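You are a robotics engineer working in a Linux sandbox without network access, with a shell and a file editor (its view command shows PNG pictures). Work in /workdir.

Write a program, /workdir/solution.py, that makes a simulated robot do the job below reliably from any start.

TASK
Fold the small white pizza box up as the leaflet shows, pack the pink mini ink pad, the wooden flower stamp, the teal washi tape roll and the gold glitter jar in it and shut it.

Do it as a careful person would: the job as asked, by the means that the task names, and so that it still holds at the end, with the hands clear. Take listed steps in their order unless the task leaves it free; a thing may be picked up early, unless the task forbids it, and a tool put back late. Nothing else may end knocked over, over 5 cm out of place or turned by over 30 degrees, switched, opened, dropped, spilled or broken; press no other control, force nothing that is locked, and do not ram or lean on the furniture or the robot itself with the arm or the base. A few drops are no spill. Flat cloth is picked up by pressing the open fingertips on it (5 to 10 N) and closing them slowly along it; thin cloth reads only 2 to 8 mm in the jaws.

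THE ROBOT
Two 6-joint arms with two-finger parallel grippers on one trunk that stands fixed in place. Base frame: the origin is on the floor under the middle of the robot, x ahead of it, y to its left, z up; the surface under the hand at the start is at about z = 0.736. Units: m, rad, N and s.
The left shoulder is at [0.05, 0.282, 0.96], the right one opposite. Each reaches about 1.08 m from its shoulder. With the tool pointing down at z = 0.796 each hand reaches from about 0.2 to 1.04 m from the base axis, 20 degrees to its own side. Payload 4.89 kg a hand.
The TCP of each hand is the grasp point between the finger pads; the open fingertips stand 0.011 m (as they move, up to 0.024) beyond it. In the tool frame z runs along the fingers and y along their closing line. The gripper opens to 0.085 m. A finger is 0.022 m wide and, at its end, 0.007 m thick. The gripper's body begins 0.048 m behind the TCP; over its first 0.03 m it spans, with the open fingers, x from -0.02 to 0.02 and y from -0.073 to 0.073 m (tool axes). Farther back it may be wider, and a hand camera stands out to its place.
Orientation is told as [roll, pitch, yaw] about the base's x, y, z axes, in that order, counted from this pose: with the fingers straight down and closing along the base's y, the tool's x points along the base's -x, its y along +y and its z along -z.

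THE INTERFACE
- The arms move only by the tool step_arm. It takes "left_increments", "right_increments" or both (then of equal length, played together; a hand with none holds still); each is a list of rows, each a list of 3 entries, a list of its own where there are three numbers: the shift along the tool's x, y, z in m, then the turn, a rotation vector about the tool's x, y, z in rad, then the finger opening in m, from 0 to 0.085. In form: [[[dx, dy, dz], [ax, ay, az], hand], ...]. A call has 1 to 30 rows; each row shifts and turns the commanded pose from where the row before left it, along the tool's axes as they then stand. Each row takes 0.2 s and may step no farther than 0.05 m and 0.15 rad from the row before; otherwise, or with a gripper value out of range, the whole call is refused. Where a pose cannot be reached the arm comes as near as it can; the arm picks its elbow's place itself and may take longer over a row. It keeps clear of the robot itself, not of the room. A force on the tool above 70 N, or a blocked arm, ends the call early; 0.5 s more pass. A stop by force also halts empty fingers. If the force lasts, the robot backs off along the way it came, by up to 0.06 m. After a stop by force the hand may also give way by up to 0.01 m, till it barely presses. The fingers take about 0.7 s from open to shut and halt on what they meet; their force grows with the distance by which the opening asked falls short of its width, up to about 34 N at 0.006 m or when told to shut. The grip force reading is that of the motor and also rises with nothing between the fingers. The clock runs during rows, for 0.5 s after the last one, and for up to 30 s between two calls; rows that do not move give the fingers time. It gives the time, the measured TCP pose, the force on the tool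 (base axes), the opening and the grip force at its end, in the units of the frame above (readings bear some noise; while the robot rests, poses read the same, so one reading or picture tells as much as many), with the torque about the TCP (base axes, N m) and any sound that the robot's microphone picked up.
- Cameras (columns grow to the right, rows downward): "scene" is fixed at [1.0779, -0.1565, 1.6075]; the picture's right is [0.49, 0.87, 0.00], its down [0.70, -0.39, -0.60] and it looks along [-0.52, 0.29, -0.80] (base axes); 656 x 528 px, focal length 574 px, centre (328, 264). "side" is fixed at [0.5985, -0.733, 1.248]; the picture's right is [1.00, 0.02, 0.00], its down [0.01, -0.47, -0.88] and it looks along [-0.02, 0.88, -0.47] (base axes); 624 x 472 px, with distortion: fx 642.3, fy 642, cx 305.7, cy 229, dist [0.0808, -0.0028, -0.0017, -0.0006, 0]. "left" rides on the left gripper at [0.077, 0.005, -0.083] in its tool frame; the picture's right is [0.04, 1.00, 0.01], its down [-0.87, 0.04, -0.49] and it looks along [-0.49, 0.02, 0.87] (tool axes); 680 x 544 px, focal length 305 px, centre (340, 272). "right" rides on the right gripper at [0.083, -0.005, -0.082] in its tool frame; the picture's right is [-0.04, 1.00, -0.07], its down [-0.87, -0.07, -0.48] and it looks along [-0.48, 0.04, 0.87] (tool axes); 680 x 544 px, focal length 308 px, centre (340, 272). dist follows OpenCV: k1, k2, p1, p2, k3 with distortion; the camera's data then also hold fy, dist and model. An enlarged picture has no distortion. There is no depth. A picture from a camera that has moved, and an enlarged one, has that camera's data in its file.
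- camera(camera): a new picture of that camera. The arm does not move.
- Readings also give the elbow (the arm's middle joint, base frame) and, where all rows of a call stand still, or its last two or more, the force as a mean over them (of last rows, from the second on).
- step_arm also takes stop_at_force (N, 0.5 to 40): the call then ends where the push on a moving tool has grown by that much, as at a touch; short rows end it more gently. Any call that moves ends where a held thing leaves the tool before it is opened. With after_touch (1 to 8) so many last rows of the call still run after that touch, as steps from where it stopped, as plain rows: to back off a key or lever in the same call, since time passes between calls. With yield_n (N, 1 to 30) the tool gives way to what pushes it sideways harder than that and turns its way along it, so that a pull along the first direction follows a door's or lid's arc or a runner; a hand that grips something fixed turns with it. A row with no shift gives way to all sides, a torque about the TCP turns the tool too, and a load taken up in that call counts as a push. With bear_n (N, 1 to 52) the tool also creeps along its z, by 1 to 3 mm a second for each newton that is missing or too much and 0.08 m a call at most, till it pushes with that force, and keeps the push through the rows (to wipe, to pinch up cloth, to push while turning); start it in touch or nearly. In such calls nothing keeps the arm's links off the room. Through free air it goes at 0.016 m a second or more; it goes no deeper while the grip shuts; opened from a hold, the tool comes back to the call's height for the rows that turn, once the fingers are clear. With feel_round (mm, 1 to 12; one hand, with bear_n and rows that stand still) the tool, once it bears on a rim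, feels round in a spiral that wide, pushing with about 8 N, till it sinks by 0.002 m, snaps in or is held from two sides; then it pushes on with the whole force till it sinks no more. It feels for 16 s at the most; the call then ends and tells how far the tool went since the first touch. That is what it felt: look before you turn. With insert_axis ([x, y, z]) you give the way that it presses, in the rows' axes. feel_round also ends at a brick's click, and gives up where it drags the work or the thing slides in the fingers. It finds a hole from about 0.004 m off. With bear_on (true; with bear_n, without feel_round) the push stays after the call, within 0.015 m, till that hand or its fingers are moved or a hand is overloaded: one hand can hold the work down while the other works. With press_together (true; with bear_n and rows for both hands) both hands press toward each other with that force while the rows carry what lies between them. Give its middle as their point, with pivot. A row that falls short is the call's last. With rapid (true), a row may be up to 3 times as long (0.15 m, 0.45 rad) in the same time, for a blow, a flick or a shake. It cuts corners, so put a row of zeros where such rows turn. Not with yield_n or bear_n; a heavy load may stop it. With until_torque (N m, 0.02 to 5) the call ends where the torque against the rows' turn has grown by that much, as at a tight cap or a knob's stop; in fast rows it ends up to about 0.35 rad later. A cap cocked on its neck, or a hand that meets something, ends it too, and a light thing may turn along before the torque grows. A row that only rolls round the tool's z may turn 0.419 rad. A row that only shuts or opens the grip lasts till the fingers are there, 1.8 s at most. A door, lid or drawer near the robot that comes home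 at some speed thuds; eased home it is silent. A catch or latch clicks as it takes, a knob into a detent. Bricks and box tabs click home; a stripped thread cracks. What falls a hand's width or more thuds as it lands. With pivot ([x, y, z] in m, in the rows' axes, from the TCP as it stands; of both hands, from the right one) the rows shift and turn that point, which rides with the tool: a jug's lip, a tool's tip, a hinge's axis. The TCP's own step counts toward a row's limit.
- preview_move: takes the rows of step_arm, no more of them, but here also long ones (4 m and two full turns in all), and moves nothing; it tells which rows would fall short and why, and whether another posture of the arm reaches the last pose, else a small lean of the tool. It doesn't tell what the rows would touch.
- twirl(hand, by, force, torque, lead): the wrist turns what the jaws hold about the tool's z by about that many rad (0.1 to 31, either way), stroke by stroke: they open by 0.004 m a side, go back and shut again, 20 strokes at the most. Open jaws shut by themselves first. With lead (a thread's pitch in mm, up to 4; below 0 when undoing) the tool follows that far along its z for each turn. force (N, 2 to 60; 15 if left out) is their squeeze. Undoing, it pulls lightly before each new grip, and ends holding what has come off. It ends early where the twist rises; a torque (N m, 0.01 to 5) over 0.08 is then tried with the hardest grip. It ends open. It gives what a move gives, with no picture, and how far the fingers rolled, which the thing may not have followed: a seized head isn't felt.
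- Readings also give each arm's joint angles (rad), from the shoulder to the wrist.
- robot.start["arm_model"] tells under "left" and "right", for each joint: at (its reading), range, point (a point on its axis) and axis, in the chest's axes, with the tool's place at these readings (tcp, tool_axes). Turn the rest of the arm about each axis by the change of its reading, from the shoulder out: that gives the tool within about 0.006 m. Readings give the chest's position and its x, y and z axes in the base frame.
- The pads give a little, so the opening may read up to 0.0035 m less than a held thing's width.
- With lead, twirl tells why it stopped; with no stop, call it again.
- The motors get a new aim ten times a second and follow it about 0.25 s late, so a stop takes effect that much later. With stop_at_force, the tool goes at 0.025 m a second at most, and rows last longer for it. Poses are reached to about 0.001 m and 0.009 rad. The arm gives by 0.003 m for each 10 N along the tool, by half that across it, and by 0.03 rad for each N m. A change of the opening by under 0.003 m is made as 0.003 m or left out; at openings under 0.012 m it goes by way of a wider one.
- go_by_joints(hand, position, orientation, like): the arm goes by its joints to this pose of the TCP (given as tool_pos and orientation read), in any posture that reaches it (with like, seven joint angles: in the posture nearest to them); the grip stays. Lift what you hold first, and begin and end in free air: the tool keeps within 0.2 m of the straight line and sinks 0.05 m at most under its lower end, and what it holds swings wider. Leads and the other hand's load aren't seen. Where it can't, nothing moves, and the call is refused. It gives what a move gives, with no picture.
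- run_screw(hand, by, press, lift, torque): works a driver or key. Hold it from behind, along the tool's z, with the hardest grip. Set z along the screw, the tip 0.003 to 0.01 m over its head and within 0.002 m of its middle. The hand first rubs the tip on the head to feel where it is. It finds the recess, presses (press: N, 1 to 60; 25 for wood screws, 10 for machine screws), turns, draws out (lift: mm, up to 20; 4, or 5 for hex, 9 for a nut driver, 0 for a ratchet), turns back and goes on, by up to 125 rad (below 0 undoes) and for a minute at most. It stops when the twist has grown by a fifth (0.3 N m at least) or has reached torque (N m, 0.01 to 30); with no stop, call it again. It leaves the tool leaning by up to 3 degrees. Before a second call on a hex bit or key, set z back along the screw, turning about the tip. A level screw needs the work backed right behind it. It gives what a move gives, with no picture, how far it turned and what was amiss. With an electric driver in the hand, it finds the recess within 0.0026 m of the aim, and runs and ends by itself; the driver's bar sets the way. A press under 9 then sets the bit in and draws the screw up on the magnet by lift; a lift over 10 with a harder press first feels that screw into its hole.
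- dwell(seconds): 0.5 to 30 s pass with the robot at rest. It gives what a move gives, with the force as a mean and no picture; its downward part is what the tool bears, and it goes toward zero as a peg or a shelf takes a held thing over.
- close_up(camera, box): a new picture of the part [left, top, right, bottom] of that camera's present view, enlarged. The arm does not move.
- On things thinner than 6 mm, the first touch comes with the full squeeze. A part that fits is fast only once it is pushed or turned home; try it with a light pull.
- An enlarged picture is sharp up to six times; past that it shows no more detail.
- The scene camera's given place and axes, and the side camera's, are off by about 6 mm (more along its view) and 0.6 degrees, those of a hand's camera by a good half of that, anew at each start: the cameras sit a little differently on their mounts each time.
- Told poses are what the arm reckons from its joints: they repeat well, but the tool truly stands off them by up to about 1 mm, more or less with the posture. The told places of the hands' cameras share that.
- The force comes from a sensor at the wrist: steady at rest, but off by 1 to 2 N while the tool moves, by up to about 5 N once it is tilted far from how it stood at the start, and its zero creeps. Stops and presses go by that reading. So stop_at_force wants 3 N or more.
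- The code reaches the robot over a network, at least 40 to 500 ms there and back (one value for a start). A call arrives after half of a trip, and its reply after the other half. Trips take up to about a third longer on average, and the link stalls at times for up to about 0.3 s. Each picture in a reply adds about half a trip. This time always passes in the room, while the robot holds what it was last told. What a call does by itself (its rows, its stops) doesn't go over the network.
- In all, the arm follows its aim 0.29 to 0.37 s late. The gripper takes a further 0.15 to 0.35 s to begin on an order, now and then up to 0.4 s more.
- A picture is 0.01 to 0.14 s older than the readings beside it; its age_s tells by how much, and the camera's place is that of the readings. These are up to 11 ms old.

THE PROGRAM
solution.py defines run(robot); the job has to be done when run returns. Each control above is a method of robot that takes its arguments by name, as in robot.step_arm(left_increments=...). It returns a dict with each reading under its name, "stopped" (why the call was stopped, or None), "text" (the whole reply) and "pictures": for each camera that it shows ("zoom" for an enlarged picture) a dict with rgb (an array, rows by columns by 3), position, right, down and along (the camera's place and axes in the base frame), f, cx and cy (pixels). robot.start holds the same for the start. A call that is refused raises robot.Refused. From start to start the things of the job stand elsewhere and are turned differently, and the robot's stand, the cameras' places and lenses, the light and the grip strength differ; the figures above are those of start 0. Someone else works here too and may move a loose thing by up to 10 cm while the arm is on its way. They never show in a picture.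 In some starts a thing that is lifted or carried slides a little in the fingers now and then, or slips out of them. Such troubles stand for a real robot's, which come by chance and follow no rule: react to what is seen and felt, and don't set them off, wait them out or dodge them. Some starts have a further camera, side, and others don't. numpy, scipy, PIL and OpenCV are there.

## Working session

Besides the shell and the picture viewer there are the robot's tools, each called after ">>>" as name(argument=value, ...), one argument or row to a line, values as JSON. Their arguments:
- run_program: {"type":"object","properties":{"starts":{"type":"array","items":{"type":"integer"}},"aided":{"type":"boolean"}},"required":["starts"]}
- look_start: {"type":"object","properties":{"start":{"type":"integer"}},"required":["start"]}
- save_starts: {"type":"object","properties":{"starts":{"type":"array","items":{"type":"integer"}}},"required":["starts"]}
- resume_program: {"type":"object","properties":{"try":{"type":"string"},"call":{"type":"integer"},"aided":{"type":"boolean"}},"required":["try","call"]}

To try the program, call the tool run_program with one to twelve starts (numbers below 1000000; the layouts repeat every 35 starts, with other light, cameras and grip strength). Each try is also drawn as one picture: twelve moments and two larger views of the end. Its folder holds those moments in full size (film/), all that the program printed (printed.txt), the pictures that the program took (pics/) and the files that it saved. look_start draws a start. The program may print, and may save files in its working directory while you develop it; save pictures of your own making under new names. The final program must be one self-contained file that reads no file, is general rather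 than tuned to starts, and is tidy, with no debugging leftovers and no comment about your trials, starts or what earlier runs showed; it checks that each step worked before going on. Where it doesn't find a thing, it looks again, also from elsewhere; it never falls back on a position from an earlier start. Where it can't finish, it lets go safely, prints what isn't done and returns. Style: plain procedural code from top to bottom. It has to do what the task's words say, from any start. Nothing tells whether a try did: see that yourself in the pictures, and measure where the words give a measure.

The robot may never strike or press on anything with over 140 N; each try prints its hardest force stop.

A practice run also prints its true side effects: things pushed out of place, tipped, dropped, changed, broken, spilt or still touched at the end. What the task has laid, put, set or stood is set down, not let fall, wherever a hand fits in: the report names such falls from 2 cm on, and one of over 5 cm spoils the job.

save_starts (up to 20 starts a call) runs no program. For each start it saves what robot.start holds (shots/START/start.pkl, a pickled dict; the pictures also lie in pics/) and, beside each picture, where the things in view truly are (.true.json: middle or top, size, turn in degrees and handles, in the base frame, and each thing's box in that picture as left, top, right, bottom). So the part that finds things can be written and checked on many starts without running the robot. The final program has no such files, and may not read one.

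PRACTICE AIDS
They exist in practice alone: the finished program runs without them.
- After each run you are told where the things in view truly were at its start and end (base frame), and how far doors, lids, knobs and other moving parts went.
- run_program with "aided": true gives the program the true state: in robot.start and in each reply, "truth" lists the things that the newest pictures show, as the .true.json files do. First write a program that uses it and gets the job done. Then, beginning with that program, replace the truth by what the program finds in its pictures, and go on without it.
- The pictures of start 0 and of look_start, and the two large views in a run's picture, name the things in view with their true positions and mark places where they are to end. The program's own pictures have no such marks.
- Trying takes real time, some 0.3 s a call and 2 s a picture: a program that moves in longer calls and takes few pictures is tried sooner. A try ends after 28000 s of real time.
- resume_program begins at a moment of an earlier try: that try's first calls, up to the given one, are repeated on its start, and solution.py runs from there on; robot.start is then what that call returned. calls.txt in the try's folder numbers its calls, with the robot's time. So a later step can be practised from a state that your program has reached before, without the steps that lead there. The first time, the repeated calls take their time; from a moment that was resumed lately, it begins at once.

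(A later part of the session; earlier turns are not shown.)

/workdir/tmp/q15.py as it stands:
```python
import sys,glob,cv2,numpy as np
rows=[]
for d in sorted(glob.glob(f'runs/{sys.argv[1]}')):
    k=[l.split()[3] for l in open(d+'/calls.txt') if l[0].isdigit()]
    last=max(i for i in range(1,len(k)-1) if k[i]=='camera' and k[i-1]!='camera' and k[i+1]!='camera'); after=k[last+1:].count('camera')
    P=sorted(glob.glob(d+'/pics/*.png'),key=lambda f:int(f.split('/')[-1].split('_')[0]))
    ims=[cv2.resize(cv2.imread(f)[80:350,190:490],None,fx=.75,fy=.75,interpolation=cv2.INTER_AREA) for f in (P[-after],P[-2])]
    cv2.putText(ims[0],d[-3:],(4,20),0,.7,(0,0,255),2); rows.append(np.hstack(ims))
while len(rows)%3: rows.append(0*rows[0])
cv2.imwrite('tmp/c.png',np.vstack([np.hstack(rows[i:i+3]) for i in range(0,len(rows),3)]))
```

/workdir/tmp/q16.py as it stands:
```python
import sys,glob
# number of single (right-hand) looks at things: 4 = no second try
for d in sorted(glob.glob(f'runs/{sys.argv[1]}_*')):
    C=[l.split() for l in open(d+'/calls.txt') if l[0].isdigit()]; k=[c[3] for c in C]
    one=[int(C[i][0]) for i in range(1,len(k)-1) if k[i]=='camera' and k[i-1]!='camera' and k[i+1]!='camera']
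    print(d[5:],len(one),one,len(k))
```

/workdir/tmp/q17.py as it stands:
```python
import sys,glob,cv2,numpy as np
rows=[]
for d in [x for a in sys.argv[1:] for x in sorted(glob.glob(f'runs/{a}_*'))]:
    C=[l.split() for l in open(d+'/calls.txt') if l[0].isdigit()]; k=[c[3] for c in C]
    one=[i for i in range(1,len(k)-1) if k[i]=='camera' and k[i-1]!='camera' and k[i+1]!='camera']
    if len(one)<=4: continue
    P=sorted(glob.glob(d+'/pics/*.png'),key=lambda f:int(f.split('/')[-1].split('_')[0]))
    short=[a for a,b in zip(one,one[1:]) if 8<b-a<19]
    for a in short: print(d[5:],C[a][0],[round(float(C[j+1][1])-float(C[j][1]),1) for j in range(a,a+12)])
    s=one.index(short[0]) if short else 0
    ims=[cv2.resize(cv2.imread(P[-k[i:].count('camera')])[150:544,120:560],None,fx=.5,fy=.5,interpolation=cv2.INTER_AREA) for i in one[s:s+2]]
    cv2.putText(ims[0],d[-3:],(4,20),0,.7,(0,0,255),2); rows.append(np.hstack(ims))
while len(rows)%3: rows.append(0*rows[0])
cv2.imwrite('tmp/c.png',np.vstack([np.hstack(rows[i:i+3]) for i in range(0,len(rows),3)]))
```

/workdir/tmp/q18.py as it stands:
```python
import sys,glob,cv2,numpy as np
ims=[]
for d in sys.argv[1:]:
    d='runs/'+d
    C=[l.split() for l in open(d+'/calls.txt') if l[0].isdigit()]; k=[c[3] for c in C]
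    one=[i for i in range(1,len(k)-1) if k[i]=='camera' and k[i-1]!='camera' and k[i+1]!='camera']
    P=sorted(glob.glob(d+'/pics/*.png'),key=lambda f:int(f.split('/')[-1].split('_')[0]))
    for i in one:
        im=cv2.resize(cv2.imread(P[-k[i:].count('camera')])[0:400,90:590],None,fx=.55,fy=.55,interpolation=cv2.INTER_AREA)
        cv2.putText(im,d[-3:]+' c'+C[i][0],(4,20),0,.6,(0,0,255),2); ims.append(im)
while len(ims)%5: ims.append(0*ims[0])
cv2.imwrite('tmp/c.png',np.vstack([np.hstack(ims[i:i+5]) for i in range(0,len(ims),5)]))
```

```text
truly, at the start (base frame, m): small white pizza box middle [0.672, 0.204, 0.735], turned -92.0 degrees; pink mini ink pad middle [0.621, -0.18, 0.751], turned 18.0 degrees; small white pizza box inside top [0.674, 0.204, 0.736], turned -92.0 degrees; wooden flower stamp middle [0.532, -0.118, 0.754], turned 97.0 degrees; teal washi tape roll middle [0.543, -0.188, 0.752], turned -67.0 degrees; gold glitter jar middle [0.584, -0.133, 0.755], turned 112.0 degrees; small white pizza box back wall middle [0.773, 0.201, 0.735], turned to -0.0 degrees (shut 90.0, open 0.0); small white pizza box left side middle [0.675, 0.3, 0.735], turned to 0.0 degrees (shut 90.0, open 0.0); small white pizza box left back ear middle [0.776, 0.296, 0.735], turned to 0.0 degrees (shut 90.0, open 0.0); small white pizza box right side middle [0.669, 0.108, 0.735], turned to 0.0 degrees (shut 90.0, open 0.0); small white pizza box front wall middle [0.571, 0.208, 0.735], turned to -0.0 degrees (shut 90.0, open 0.0); small white pizza box right back ear middle [0.769, 0.105, 0.735], turned to 0.0 degrees (shut 90.0, open 0.0); flowered tea towel middle [0.632, -0.501, 0.755], its own corners [[0.649, -0.351, 0.734], [0.689, -0.491, 0.736], [0.558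, -0.566, 0.735], [0.651, -0.503, 0.797]], 22% lying open; small white pizza box left front ear middle [0.573, 0.304, 0.735], turned to 0.0 degrees (shut 90.0, open 0.0); small white pizza box lid middle [0.869, 0.197, 0.735], turned to 0.0 degrees (shut 90.0, open 0.0); small white pizza box wall top middle [0.548, 0.208, 0.735], turned to 0.0 degrees (shut 90.0, open 0.0)
truly, at the end (base frame, m): small white pizza box middle [0.59, 0.185, 0.735], turned -82.0 degrees; pink mini ink pad middle [0.618, 0.22, 0.746], turned -82.0 degrees; small white pizza box inside top [0.592, 0.185, 0.736], turned -82.0 degrees; wooden flower stamp middle [0.553, 0.217, 0.749], turned 99.0 degrees; teal washi tape roll middle [0.564, 0.151, 0.747], turned -108.0 degrees; gold glitter jar middle [0.632, 0.151, 0.75], turned -179.0 degrees; small white pizza box right lid wing middle [0.605, 0.115, 0.758], turned to 95.4 degrees (shut 90.0, open 0.0); small white pizza box left lid wing middle [0.584, 0.255, 0.758], turned to 95.2 degrees (shut 90.0, open 0.0); small white pizza box right side middle [0.602, 0.109, 0.754], turned to 89.0 degrees (shut 90.0, open 0.0); small white pizza box left side middle [0.579, 0.261, 0.754], turned to 89.0 degrees (shut 90.0, open 0.0); small white pizza box lid middle [0.597, 0.186, 0.772], turned to 93.1 degrees (shut 90.0, open 0.0); small white pizza box right back ear middle [0.675, 0.142, 0.754], turned to 91.1 degrees (shut 90.0, open 0.0); small white pizza box left back ear middle [0.659, 0.25, 0.754], turned to 91.0 degrees (shut 90.0, open 0.0); small white pizza box wall top middle [0.513, 0.173, 0.775], turned to 77.3 degrees (shut 90.0, open 0.0); small white pizza box right front ear middle [0.521, 0.121, 0.755], turned to 89.5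 degrees (shut 90.0, open 0.0); small white pizza box left front ear middle [0.505, 0.225, 0.755], turned to 89.5 degrees (shut 90.0, open 0.0)
truly, parts that move: small white pizza box back wall turns from 90 (shut) to 0 (open) degrees: -0 at the start, -0.7 to 90.6 on the way, 87.9 at the end; small white pizza box left side turns from 90 (shut) to 0 (open) degrees: 0 at the start, 0 to 143.9 on the way, 89 at the end; small white pizza box left back ear turns from 90 (shut) to 0 (open) degrees: 0 at the start, -22.7 to 155.1 on the way, 91 at the end; small white pizza box right side turns from 90 (shut) to 0 (open) degrees: 0 at the start, 0 to 143.9 on the way, 89 at the end; small white pizza box front wall turns from 90 (shut) to 0 (open) degrees: -0 at the start, -0.1 to 90.8 on the way, 89.4 at the end; small white pizza box right back ear turns from 90 (shut) to 0 (open) degrees: 0 at the start, -22.6 to 154.2 on the way, 91.1 at the end; small white pizza box left front ear turns from 90 (shut) to 0 (open) degrees: 0 at the start, -22.7 to 154.8 on the way, 89.5 at the end; small white pizza box lid turns from 90 (shut) to 0 (open) degrees: 0 at the start, -0.1 to 93.1 on the way, 93.1 at the end
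The box is folded, packed and shut.

start 182: the program ran to its end; ended at 1145 s after 458 calls; force stops 0; side effects: none; picture: runs/079_start182/film.png
truly, at the start (base frame, m): small white pizza box middle [0.496, 0.044, 0.737], turned -46.0 degrees; pink mini ink pad middle [0.439, -0.303, 0.754], turned 27.0 degrees; small white pizza box inside top [0.498, 0.045, 0.738], turned -46.0 degrees; wooden flower stamp middle [0.398, -0.241, 0.757], turned 7.0 degrees; teal washi tape roll middle [0.51, -0.26, 0.754], turned -23.0 degrees; gold glitter jar middle [0.482, -0.173, 0.757], turned -153.0 degrees; small white pizza box back wall middle [0.569, 0.114, 0.737], turned to -0.0 degrees (shut 90.0, open 0.0); small goods board middle [0.458, -0.235, 0.74], turned 123.0 degrees; small white pizza box left back ear middle [0.502, 0.182, 0.737], turned to 0.0 degrees (shut 90.0, open 0.0); small white pizza box right back ear middle [0.635, 0.045, 0.737], turned to 0.0 degrees (shut 90.0, open 0.0); small white pizza box lid middle [0.638, 0.181, 0.737], turned to 0.0 degrees (shut 90.0, open 0.0); small white pizza box left side middle [0.43, 0.113, 0.737], turned to 0.0 degrees (shut 90.0, open 0.0); small white pizza box right side middle [0.563, -0.026, 0.737], turned to 0.0 degrees (shut 90.0, open 0.0); small white pizza box left lid wing middle [0.58, 0.245, 0.737], turned to 0.0 degrees (shut 90.0, open 0.0); small white pizza box right lid wing middle [0.7, 0.12, 0.737], turned to 0.0 degrees (shut 90.0, open 0.0); small white pizza box front wall middle [0.424, -0.027, 0.737], turned to -0.0 degrees (shut 90.0, open 0.0)
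truly, at the end (base frame, m): small white pizza box middle [0.502, 0.046, 0.737], turned -84.0 degrees; pink mini ink pad middle [0.537, 0.077, 0.749], turned 7.0 degrees; small white pizza box inside top [0.503, 0.046, 0.738], turned -84.0 degrees; wooden flower stamp middle [0.466, 0.081, 0.751], turned 96.0 degrees; teal washi tape roll middle [0.476, 0.013, 0.748], turned -68.0 degrees; gold glitter jar middle [0.542, 0.01, 0.751], turned -110.0 degrees; small white pizza box right lid wing middle [0.513, -0.024, 0.759], turned to 95.2 degrees (shut 90.0, open 0.0); small white pizza box left lid wing middle [0.499, 0.116, 0.759], turned to 96.8 degrees (shut 90.0, open 0.0); small white pizza box right side middle [0.509, -0.031, 0.756], turned to 89.1 degrees (shut 90.0, open 0.0); small white pizza box left side middle [0.494, 0.122, 0.756], turned to 89.1 degrees (shut 90.0, open 0.0); small white pizza box lid middle [0.508, 0.046, 0.774], turned to 93.9 degrees (shut 90.0, open 0.0); small white pizza box right back ear middle [0.585, -0.001, 0.756], turned to 90.3 degrees (shut 90.0, open 0.0); small white pizza box left back ear middle [0.574, 0.107, 0.756], turned to 90.3 degrees (shut 90.0, open 0.0); small white pizza box wall top middle [0.423, 0.038, 0.777], turned to 78.8 degrees (shut 90.0, open 0.0); small white pizza box right front ear middle [0.429, -0.014, 0.757], turned to 89.5 degrees (shut 90.0, open 0.0); small white pizza box left front ear middle [0.419, 0.09, 0.757], turned to 89.5 degrees (shut 90.0, open 0.0)
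truly, parts that move: small white pizza box back wall turns from 90 (shut) to 0 (open) degrees: -0 at the start, -0.7 to 90.6 on the way, 87.4 at the end; small white pizza box left back ear turns from 90 (shut) to 0 (open) degrees: 0 at the start, -23.6 to 155.9 on the way, 90.3 at the end; small white pizza box right back ear turns from 90 (shut) to 0 (open) degrees: 0 at the start, -21 to 152.3 on the way, 90.3 at the end; small white pizza box lid turns from 90 (shut) to 0 (open) degrees: 0 at the start, -0.3 to 93.9 on the way, 93.9 at the end; small white pizza box left side turns from 90 (shut) to 0 (open) degrees: 0 at the start, 0 to 144.3 on the way, 89.1 at the end; small white pizza box right side turns from 90 (shut) to 0 (open) degrees: 0 at the start, 0 to 143.3 on the way, 89.1 at the end; small white pizza box left lid wing turns from 90 (shut) to 0 (open) degrees: 0 at the start, 0 to 162.2 on the way, 96.8 at the end; small white pizza box right lid wing turns from 90 (shut) to 0 (open) degrees: 0 at the start, 0 to 159.4 on the way, 95.2 at the end
The box is folded, packed and shut.

start 183: the program ran to its end; ended at 1122 s after 458 calls; force stops 0; side effects: none; picture: runs/079_start183/film.png
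truly, at the start (base frame, m): small white pizza box middle [0.429, 0.288, 0.744], turned -88.0 degrees; pink mini ink pad middle [0.453, -0.024, 0.762], turned -47.0 degrees; small white pizza box inside top [0.431, 0.288, 0.746], turned -88.0 degrees; wooden flower stamp middle [0.39, 0.023, 0.764], turned -88.0 degrees; teal washi tape roll middle [0.509, 0.022, 0.76], turned 164.0 degrees; gold glitter jar middle [0.458, 0.087, 0.764], turned 89.0 degrees; small white pizza box left lid wing middle [0.625, 0.382, 0.744], turned to 0.0 degrees (shut 90.0, open 0.0); small white pizza box left back ear middle [0.525, 0.387, 0.744], turned to 0.0 degrees (shut 90.0, open 0.0); small white pizza box lid middle [0.626, 0.296, 0.744], turned to 0.0 degrees (shut 90.0, open 0.0); small white pizza box back wall middle [0.53, 0.292, 0.744], turned to -0.0 degrees (shut 90.0, open 0.0); small goods board middle [0.451, 0.015, 0.747], turned 120.0 degrees; small white pizza box lid flap middle [0.717, 0.3, 0.744], turned to 0.0 degrees (shut 90.0, open 0.0); small white pizza box left side middle [0.425, 0.384, 0.744], turned to 0.0 degrees (shut 90.0, open 0.0); small white pizza box right lid wing middle [0.632, 0.209, 0.744], turned to 0.0 degrees (shut 90.0, open 0.0); small white pizza box right back ear middle [0.533, 0.196, 0.744], turned to 0.0 degrees (shut 90.0, open 0.0); small white pizza box right side middle [0.433, 0.191, 0.744], turned to 0.0 degrees (shut 90.0, open 0.0)
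truly, at the end (base frame, m): small white pizza box middle [0.496, 0.295, 0.744], turned -78.0 degrees; pink mini ink pad middle [0.522, 0.331, 0.757], turned -79.0 degrees; small white pizza box inside top [0.497, 0.295, 0.746], turned -78.0 degrees; wooden flower stamp middle [0.456, 0.326, 0.759], turned -77.0 degrees; teal washi tape roll middle [0.474, 0.259, 0.756], turned 126.0 degrees; gold glitter jar middle [0.538, 0.264, 0.759], turned 141.0 degrees; small white pizza box right lid wing middle [0.515, 0.226, 0.766], turned to 94.7 degrees (shut 90.0, open 0.0); small white pizza box left lid wing middle [0.484, 0.366, 0.766], turned to 89.7 degrees (shut 90.0, open 0.0); small white pizza box right side middle [0.512, 0.219, 0.764], turned to 89.1 degrees (shut 90.0, open 0.0); small white pizza box left side middle [0.48, 0.37, 0.764], turned to 89.1 degrees (shut 90.0, open 0.0); small white pizza box lid middle [0.502, 0.296, 0.781], turned to 93.2 degrees (shut 90.0, open 0.0); small white pizza box right back ear middle [0.584, 0.258, 0.764], turned to 89.4 degrees (shut 90.0, open 0.0); small white pizza box left back ear middle [0.561, 0.364, 0.764], turned to 89.4 degrees (shut 90.0, open 0.0); small white pizza box wall top middle [0.419, 0.278, 0.784], turned to 78.0 degrees (shut 90.0, open 0.0); small white pizza box right front ear middle [0.43, 0.227, 0.764], turned to 89.5 degrees (shut 90.0, open 0.0); small white pizza box left front ear middle [0.408, 0.329, 0.764], turned to 89.5 degrees (shut 90.0, open 0.0)
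truly, parts that move: small white pizza box left lid wing turns from 90 (shut) to 0 (open) degrees: 0 at the start, 0 to 158.7 on the way, 89.7 at the end; small white pizza box left back ear turns from 90 (shut) to 0 (open) degrees: 0 at the start, -23.9 to 155 on the way, 89.4 at the end; small white pizza box lid turns from 90 (shut) to 0 (open) degrees: 0 at the start, -1.2 to 93.2 on the way, 93.2 at the end; small white pizza box back wall turns from 90 (shut) to 0 (open) degrees: -0 at the start, -0.6 to 90.6 on the way, 88.4 at the end; small white pizza box lid flap turns from 90 (shut) to 0 (open) degrees: 0 at the start, 0 to 112.1 on the way, 86.6 at the end; small white pizza box left side turns from 90 (shut) to 0 (open) degrees: 0 at the start, 0 to 144.4 on the way, 89.1 at the end; small white pizza box right lid wing turns from 90 (shut) to 0 (open) degrees: 0 at the start, 0 to 158.4 on the way, 94.7 at the end; small white pizza box right back ear turns from 90 (shut) to 0 (open) degrees: 0 at the start, -27 to 152.2 on the way, 89.4 at the end
The box is folded, packed and shut.

start 184: the program ran to its end; ended at 1449 s after 563 calls; force stops 1, the hardest at 70 N; side effects: none; picture: runs/079_start184/film.png
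truly, at the start (base frame, m): small white pizza box middle [0.734, 0.166, 0.75], turned -11.0 degrees; pink mini ink pad middle [0.797, -0.05, 0.769], turned -68.0 degrees; small white pizza box inside top [0.735, 0.167, 0.752], turned -11.0 degrees; wooden flower stamp middle [0.818, -0.159, 0.769], turned 25.0 degrees; teal washi tape roll middle [0.714, -0.077, 0.768], turned 16.0 degrees; gold glitter jar middle [0.735, -0.171, 0.771], turned -123.0 degrees; small white pizza box left back ear middle [0.66, 0.283, 0.75], turned to 0.0 degrees (shut 90.0, open 0.0); small white pizza box left lid wing middle [0.688, 0.378, 0.75], turned to 0.0 degrees (shut 90.0, open 0.0); small white pizza box left side middle [0.64, 0.184, 0.75], turned to 0.0 degrees (shut 90.0, open 0.0); small white pizza box back wall middle [0.754, 0.265, 0.75], turned to -0.0 degrees (shut 90.0, open 0.0); small white pizza box lid middle [0.772, 0.359, 0.75], turned to 0.0 degrees (shut 90.0, open 0.0); small white pizza box right back ear middle [0.848, 0.246, 0.75], turned to 0.0 degrees (shut 90.0, open 0.0); small white pizza box lid flap middle [0.79, 0.449, 0.75], turned to 0.0 degrees (shut 90.0, open 0.0); small white pizza box left front ear middle [0.62, 0.084, 0.75], turned to -0.0 degrees (shut 90.0, open 0.0); small white pizza box right lid wing middle [0.858, 0.345, 0.75], turned to 0.0 degrees (shut 90.0, open 0.0); small white pizza box right side middle [0.829, 0.147, 0.75], turned to 0.0 degrees (shut 90.0, open 0.0)
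truly, at the end (base frame, m): small white pizza box middle [0.657, 0.212, 0.75], turned -82.0 degrees; pink mini ink pad middle [0.686, 0.246, 0.763], turned -83.0 degrees; small white pizza box inside top [0.658, 0.213, 0.752], turned -82.0 degrees; wooden flower stamp middle [0.619, 0.245, 0.764], turned 98.0 degrees; teal washi tape roll middle [0.631, 0.177, 0.763], turned -26.0 degrees; gold glitter jar middle [0.697, 0.177, 0.765], turned -74.0 degrees; small white pizza box right lid wing middle [0.671, 0.143, 0.773], turned to 95.6 degrees (shut 90.0, open 0.0); small white pizza box left lid wing middle [0.65, 0.284, 0.773], turned to 90.1 degrees (shut 90.0, open 0.0); small white pizza box right side middle [0.668, 0.136, 0.77], turned to 89.1 degrees (shut 90.0, open 0.0); small white pizza box left side middle [0.646, 0.288, 0.77], turned to 89.1 degrees (shut 90.0, open 0.0); small white pizza box lid middle [0.663, 0.213, 0.788], turned to 93.2 degrees (shut 90.0, open 0.0); small white pizza box right back ear middle [0.742, 0.17, 0.77], turned to 89.3 degrees (shut 90.0, open 0.0); small white pizza box wall top middle [0.579, 0.201, 0.79], turned to 84.9 degrees (shut 90.0, open 0.0); small white pizza box left back ear middle [0.727, 0.278, 0.77], turned to 89.3 degrees (shut 90.0, open 0.0); small white pizza box right front ear middle [0.587, 0.149, 0.77], turned to 89.5 degrees (shut 90.0, open 0.0); small white pizza box left front ear middle [0.572, 0.253, 0.77], turned to 89.5 degrees (shut 90.0, open 0.0)
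truly, parts that move: small white pizza box left back ear turns from 90 (shut) to 0 (open) degrees: 0 at the start, -24 to 154.4 on the way, 89.3 at the end; small white pizza box left lid wing turns from 90 (shut) to 0 (open) degrees: 0 at the start, 0 to 162.2 on the way, 90.1 at the end; small white pizza box left side turns from 90 (shut) to 0 (open) degrees: 0 at the start, 0 to 144.4 on the way, 89.1 at the end; small white pizza box back wall turns from 90 (shut) to 0 (open) degrees: -0 at the start, -0.2 to 90.6 on the way, 88.1 at the end; small white pizza box lid turns from 90 (shut) to 0 (open) degrees: 0 at the start, -1.1 to 93.2 on the way, 93.2 at the end; small white pizza box right back ear turns from 90 (shut) to 0 (open) degrees: 0 at the start, -20 to 155 on the way, 89.3 at the end; small white pizza box lid flap turns from 90 (shut) to 0 (open) degrees: 0 at the start, 0 to 111 on the way, 86.5 at the end; small white pizza box left front ear turns from 90 (shut) to 0 (open) degrees: -0 at the start, -24.1 to 152.8 on the way, 89.5 at the end
The box is folded, packed and shut.

start 185: the program ran to its end; ended at 1299 s after 520 calls; force stops 0; side effects: none; picture: runs/079_start185/film.png
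truly, at the start (base frame, m): small white pizza box middle [0.47, 0.283, 0.737], turned 10.0 degrees; pink mini ink pad middle [0.453, 0.006, 0.753], turned 72.0 degrees; small white pizza box inside top [0.47, 0.285, 0.738], turned 10.0 degrees; wooden flower stamp middle [0.542, -0.046, 0.755], turned 6.0 degrees; teal washi tape roll middle [0.429, -0.09, 0.753], turned -126.0 degrees; gold glitter jar middle [0.501, -0.105, 0.757], turned -25.0 degrees; small white pizza box right lid wing middle [0.522, 0.495, 0.737], turned to 0.0 degrees (shut 90.0, open 0.0); small white pizza box right back ear middle [0.548, 0.398, 0.737], turned to 0.0 degrees (shut 90.0, open 0.0); small goods board middle [0.501, -0.053, 0.739], turned -16.0 degrees; small white pizza box lid middle [0.437, 0.477, 0.737], turned to 0.0 degrees (shut 90.0, open 0.0); small white pizza box back wall middle [0.453, 0.383, 0.737], turned to -0.0 degrees (shut 90.0, open 0.0); small white pizza box right side middle [0.565, 0.299, 0.737], turned to 0.0 degrees (shut 90.0, open 0.0); small white pizza box lid flap middle [0.421, 0.568, 0.737], turned to 0.0 degrees (shut 90.0, open 0.0); pizza box leaflet middle [0.883, 0.326, 0.868], turned -80.0 degrees; flowered tea towel middle [0.726, -0.392, 0.757], its own corners [[0.683, -0.247, 0.736], [0.775, -0.36, 0.738], [0.684, -0.481, 0.737], [0.745, -0.387, 0.799]], 22% lying open; small white pizza box left lid wing middle [0.351, 0.465, 0.737], turned to 0.0 degrees (shut 90.0, open 0.0)
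truly, at the end (base frame, m): small white pizza box middle [0.464, 0.223, 0.737], turned -82.0 degrees; pink mini ink pad middle [0.495, 0.257, 0.749], turned 10.0 degrees; small white pizza box inside top [0.466, 0.223, 0.738], turned -82.0 degrees; wooden flower stamp middle [0.428, 0.256, 0.751], turned 98.0 degrees; teal washi tape roll middle [0.441, 0.187, 0.748], turned -167.0 degrees; gold glitter jar middle [0.507, 0.188, 0.752], turned 23.0 degrees; small white pizza box left lid wing middle [0.458, 0.294, 0.76], turned to 89.7 degrees (shut 90.0, open 0.0); small white pizza box right lid wing middle [0.479, 0.153, 0.76], turned to 93.3 degrees (shut 90.0, open 0.0); small white pizza box left side middle [0.453, 0.299, 0.757], turned to 89.1 degrees (shut 90.0, open 0.0); small white pizza box right side middle [0.476, 0.147, 0.757], turned to 89.1 degrees (shut 90.0, open 0.0); small white pizza box lid middle [0.471, 0.223, 0.775], turned to 93.3 degrees (shut 90.0, open 0.0); small white pizza box left back ear middle [0.534, 0.288, 0.757], turned to 90.8 degrees (shut 90.0, open 0.0); small white pizza box right back ear middle [0.549, 0.18, 0.757], turned to 90.8 degrees (shut 90.0, open 0.0); small white pizza box wall top middle [0.387, 0.211, 0.777], turned to 78.9 degrees (shut 90.0, open 0.0); small white pizza box right front ear middle [0.394, 0.159, 0.757], turned to 89.5 degrees (shut 90.0, open 0.0); small white pizza box left front ear middle [0.379, 0.263, 0.757], turned to 89.5 degrees (shut 90.0, open 0.0)
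truly, parts that move: small white pizza box right lid wing turns from 90 (shut) to 0 (open) degrees: 0 at the start, 0 to 156.3 on the way, 93.3 at the end; small white pizza box right back ear turns from 90 (shut) to 0 (open) degrees: 0 at the start, -18.5 to 155 on the way, 90.8 at the end; small white pizza box lid turns from 90 (shut) to 0 (open) degrees: 0 at the start, -1.2 to 93.3 on the way, 93.3 at the end; small white pizza box back wall turns from 90 (shut) to 0 (open) degrees: -0 at the start, -0.8 to 90.6 on the way, 87.7 at the end; small white pizza box right side turns from 90 (shut) to 0 (open) degrees: 0 at the start, 0 to 142.4 on the way, 89.1 at the end; small white pizza box lid flap turns from 90 (shut) to 0 (open) degrees: 0 at the start, 0 to 111.1 on the way, 86.4 at the end; small white pizza box left lid wing turns from 90 (shut) to 0 (open) degrees: 0 at the start, 0 to 161.9 on the way, 89.7 at the end; small white pizza box front wall turns from 90 (shut) to 0 (open) degrees: -0 at the start, -0.1 to 90.8 on the way, 89.4 at the end
The box is folded, packed and shut.
```

```bash
cd /workdir; md5sum solution.py runs/079_start176/solution.py; python3 tmp/q15.py '079_*' && cp tmp/c.png tmp/f1.png; python3 tmp/q16.py 079; python3 tmp/q17.py 079; python3 tmp/q18.py $(python3 tmp/q16.py 079 | awk '$2>4{print $1}'); python3 - <<'EOF'
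def L(d):
    return [l.split() for l in open(d+'/calls.txt') if l[0].isdigit()]
C=L('runs/079_start184')
cams=[i for i,c in enumerate(C) if c[3]=='camera']
print([(a+1,b-a) for a,b in zip(cams,cams[1:]) if b-a>1])
EOF
```

```text
02bd2a4fd1cb8ca3652e136770a56342  solution.py
02bd2a4fd1cb8ca3652e136770a56342  runs/079_start176/solution.py
079_start176 6 [359, 371, 375, 394, 413, 433] 476
079_start177 4 [357, 377, 397, 417] 468
079_start178 4 [335, 355, 374, 394] 437
079_start179 7 [338, 357, 376, 393, 397, 401, 421] 464
079_start180 4 [364, 384, 405, 424] 468
079_start181 5 [351, 370, 391, 410, 414] 456
079_start182 6 [340, 359, 374, 378, 397, 416] 458
079_start183 4 [358, 377, 396, 415] 458
079_start184 4 [449, 470, 490, 510] 563
079_start185 4 [420, 439, 458, 477] 520
079_start176 359 [12.0, 2.1, 1.8, 3.7, 1.1, 0.1, 0.2, 9.6, 6.1, 1.0, 1.1, 0.1]
079_start179 376 [12.5, 2.3, 2.6, 2.6, 2.1, 3.3, 2.3, 1.1, 3.0, 1.2, 0.2, 0.3]
079_start182 359 [12.4, 2.0, 2.4, 2.9, 2.1, 1.5, 3.5, 1.1, 0.1, 0.1, 9.6, 6.5]
[(4, 4), (9, 4), (14, 12), (27, 12), (40, 12), (53, 14), (68, 16), (85, 13), (99, 15), (115, 13), (129, 20), (150, 20), (171, 9), (181, 19), (201, 18), (220, 24), (245, 32), (278, 10), (289, 17), (307, 3), (311, 15), (327, 13), (341, 17), (359, 13), (373, 16), (390, 13), (404, 10), (415, 7), (423, 4), (428, 3), (432, 4), (437, 6), (444, 5), (449, 14), (464, 6), (470, 14), (485, 5), (490, 13), (504, 6), (510, 15), (526, 23), (550, 8)]
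```

View /workdir/tmp/f1.png

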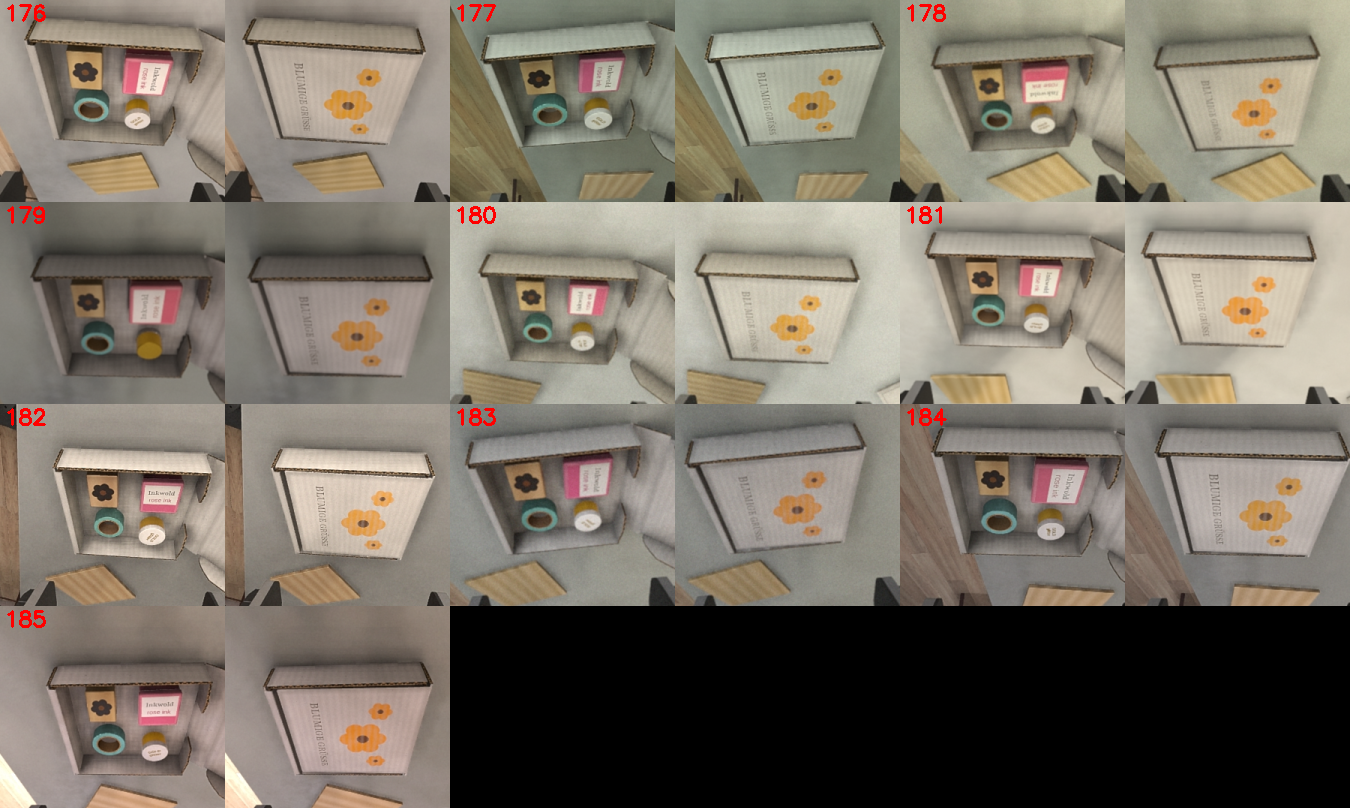

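View /workdir/tmp/c.png

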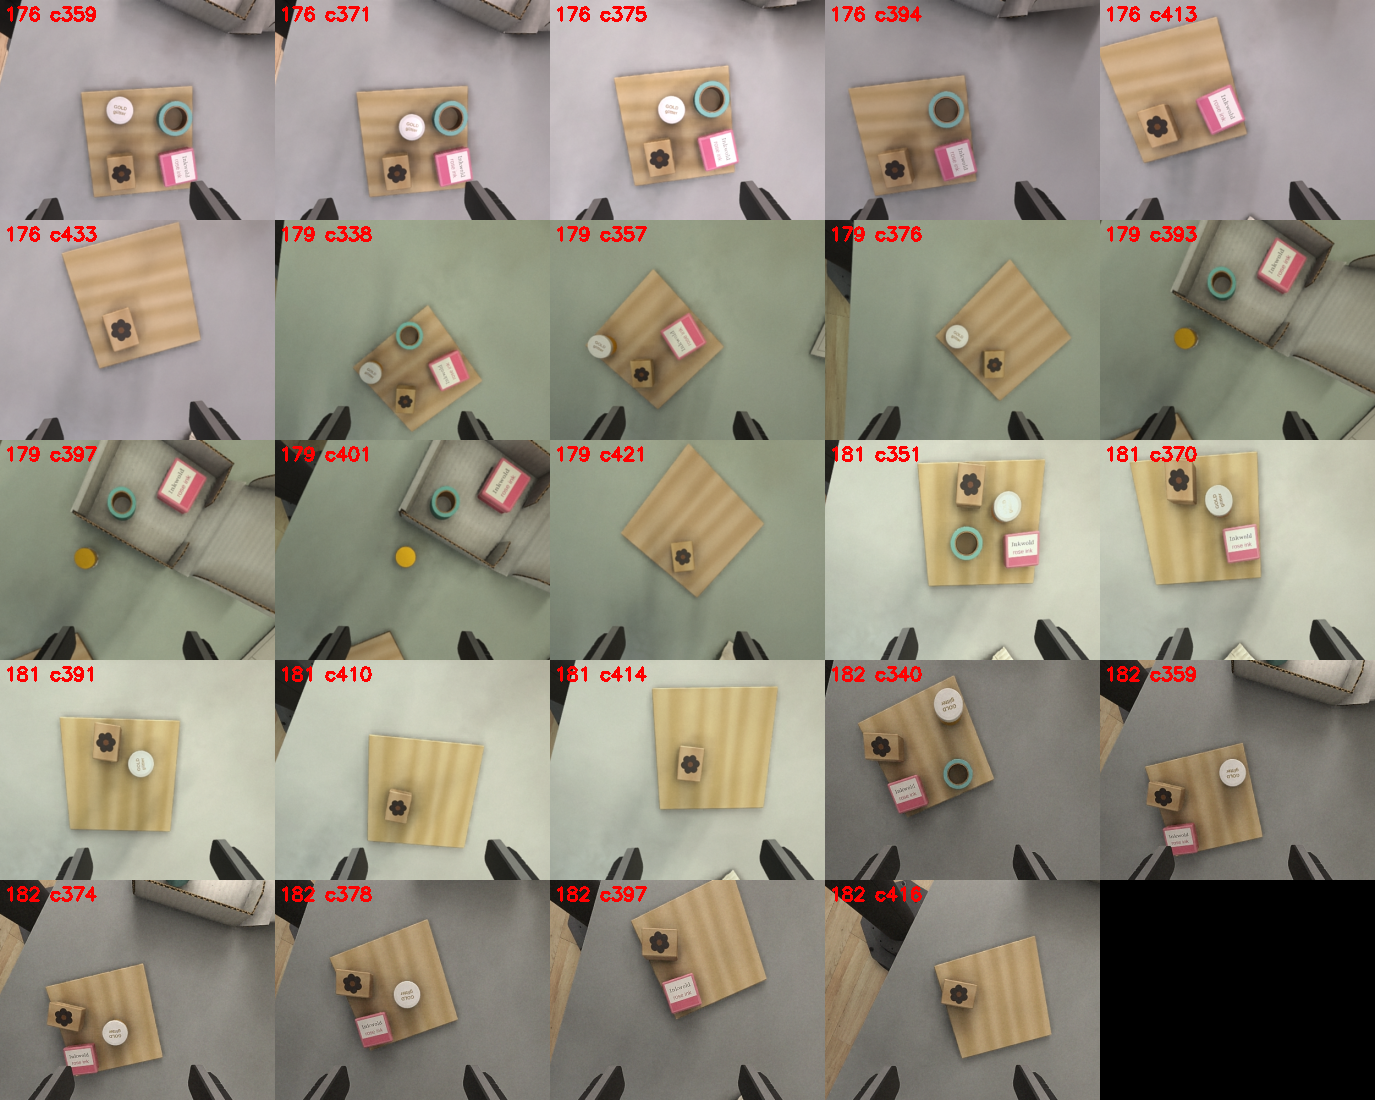

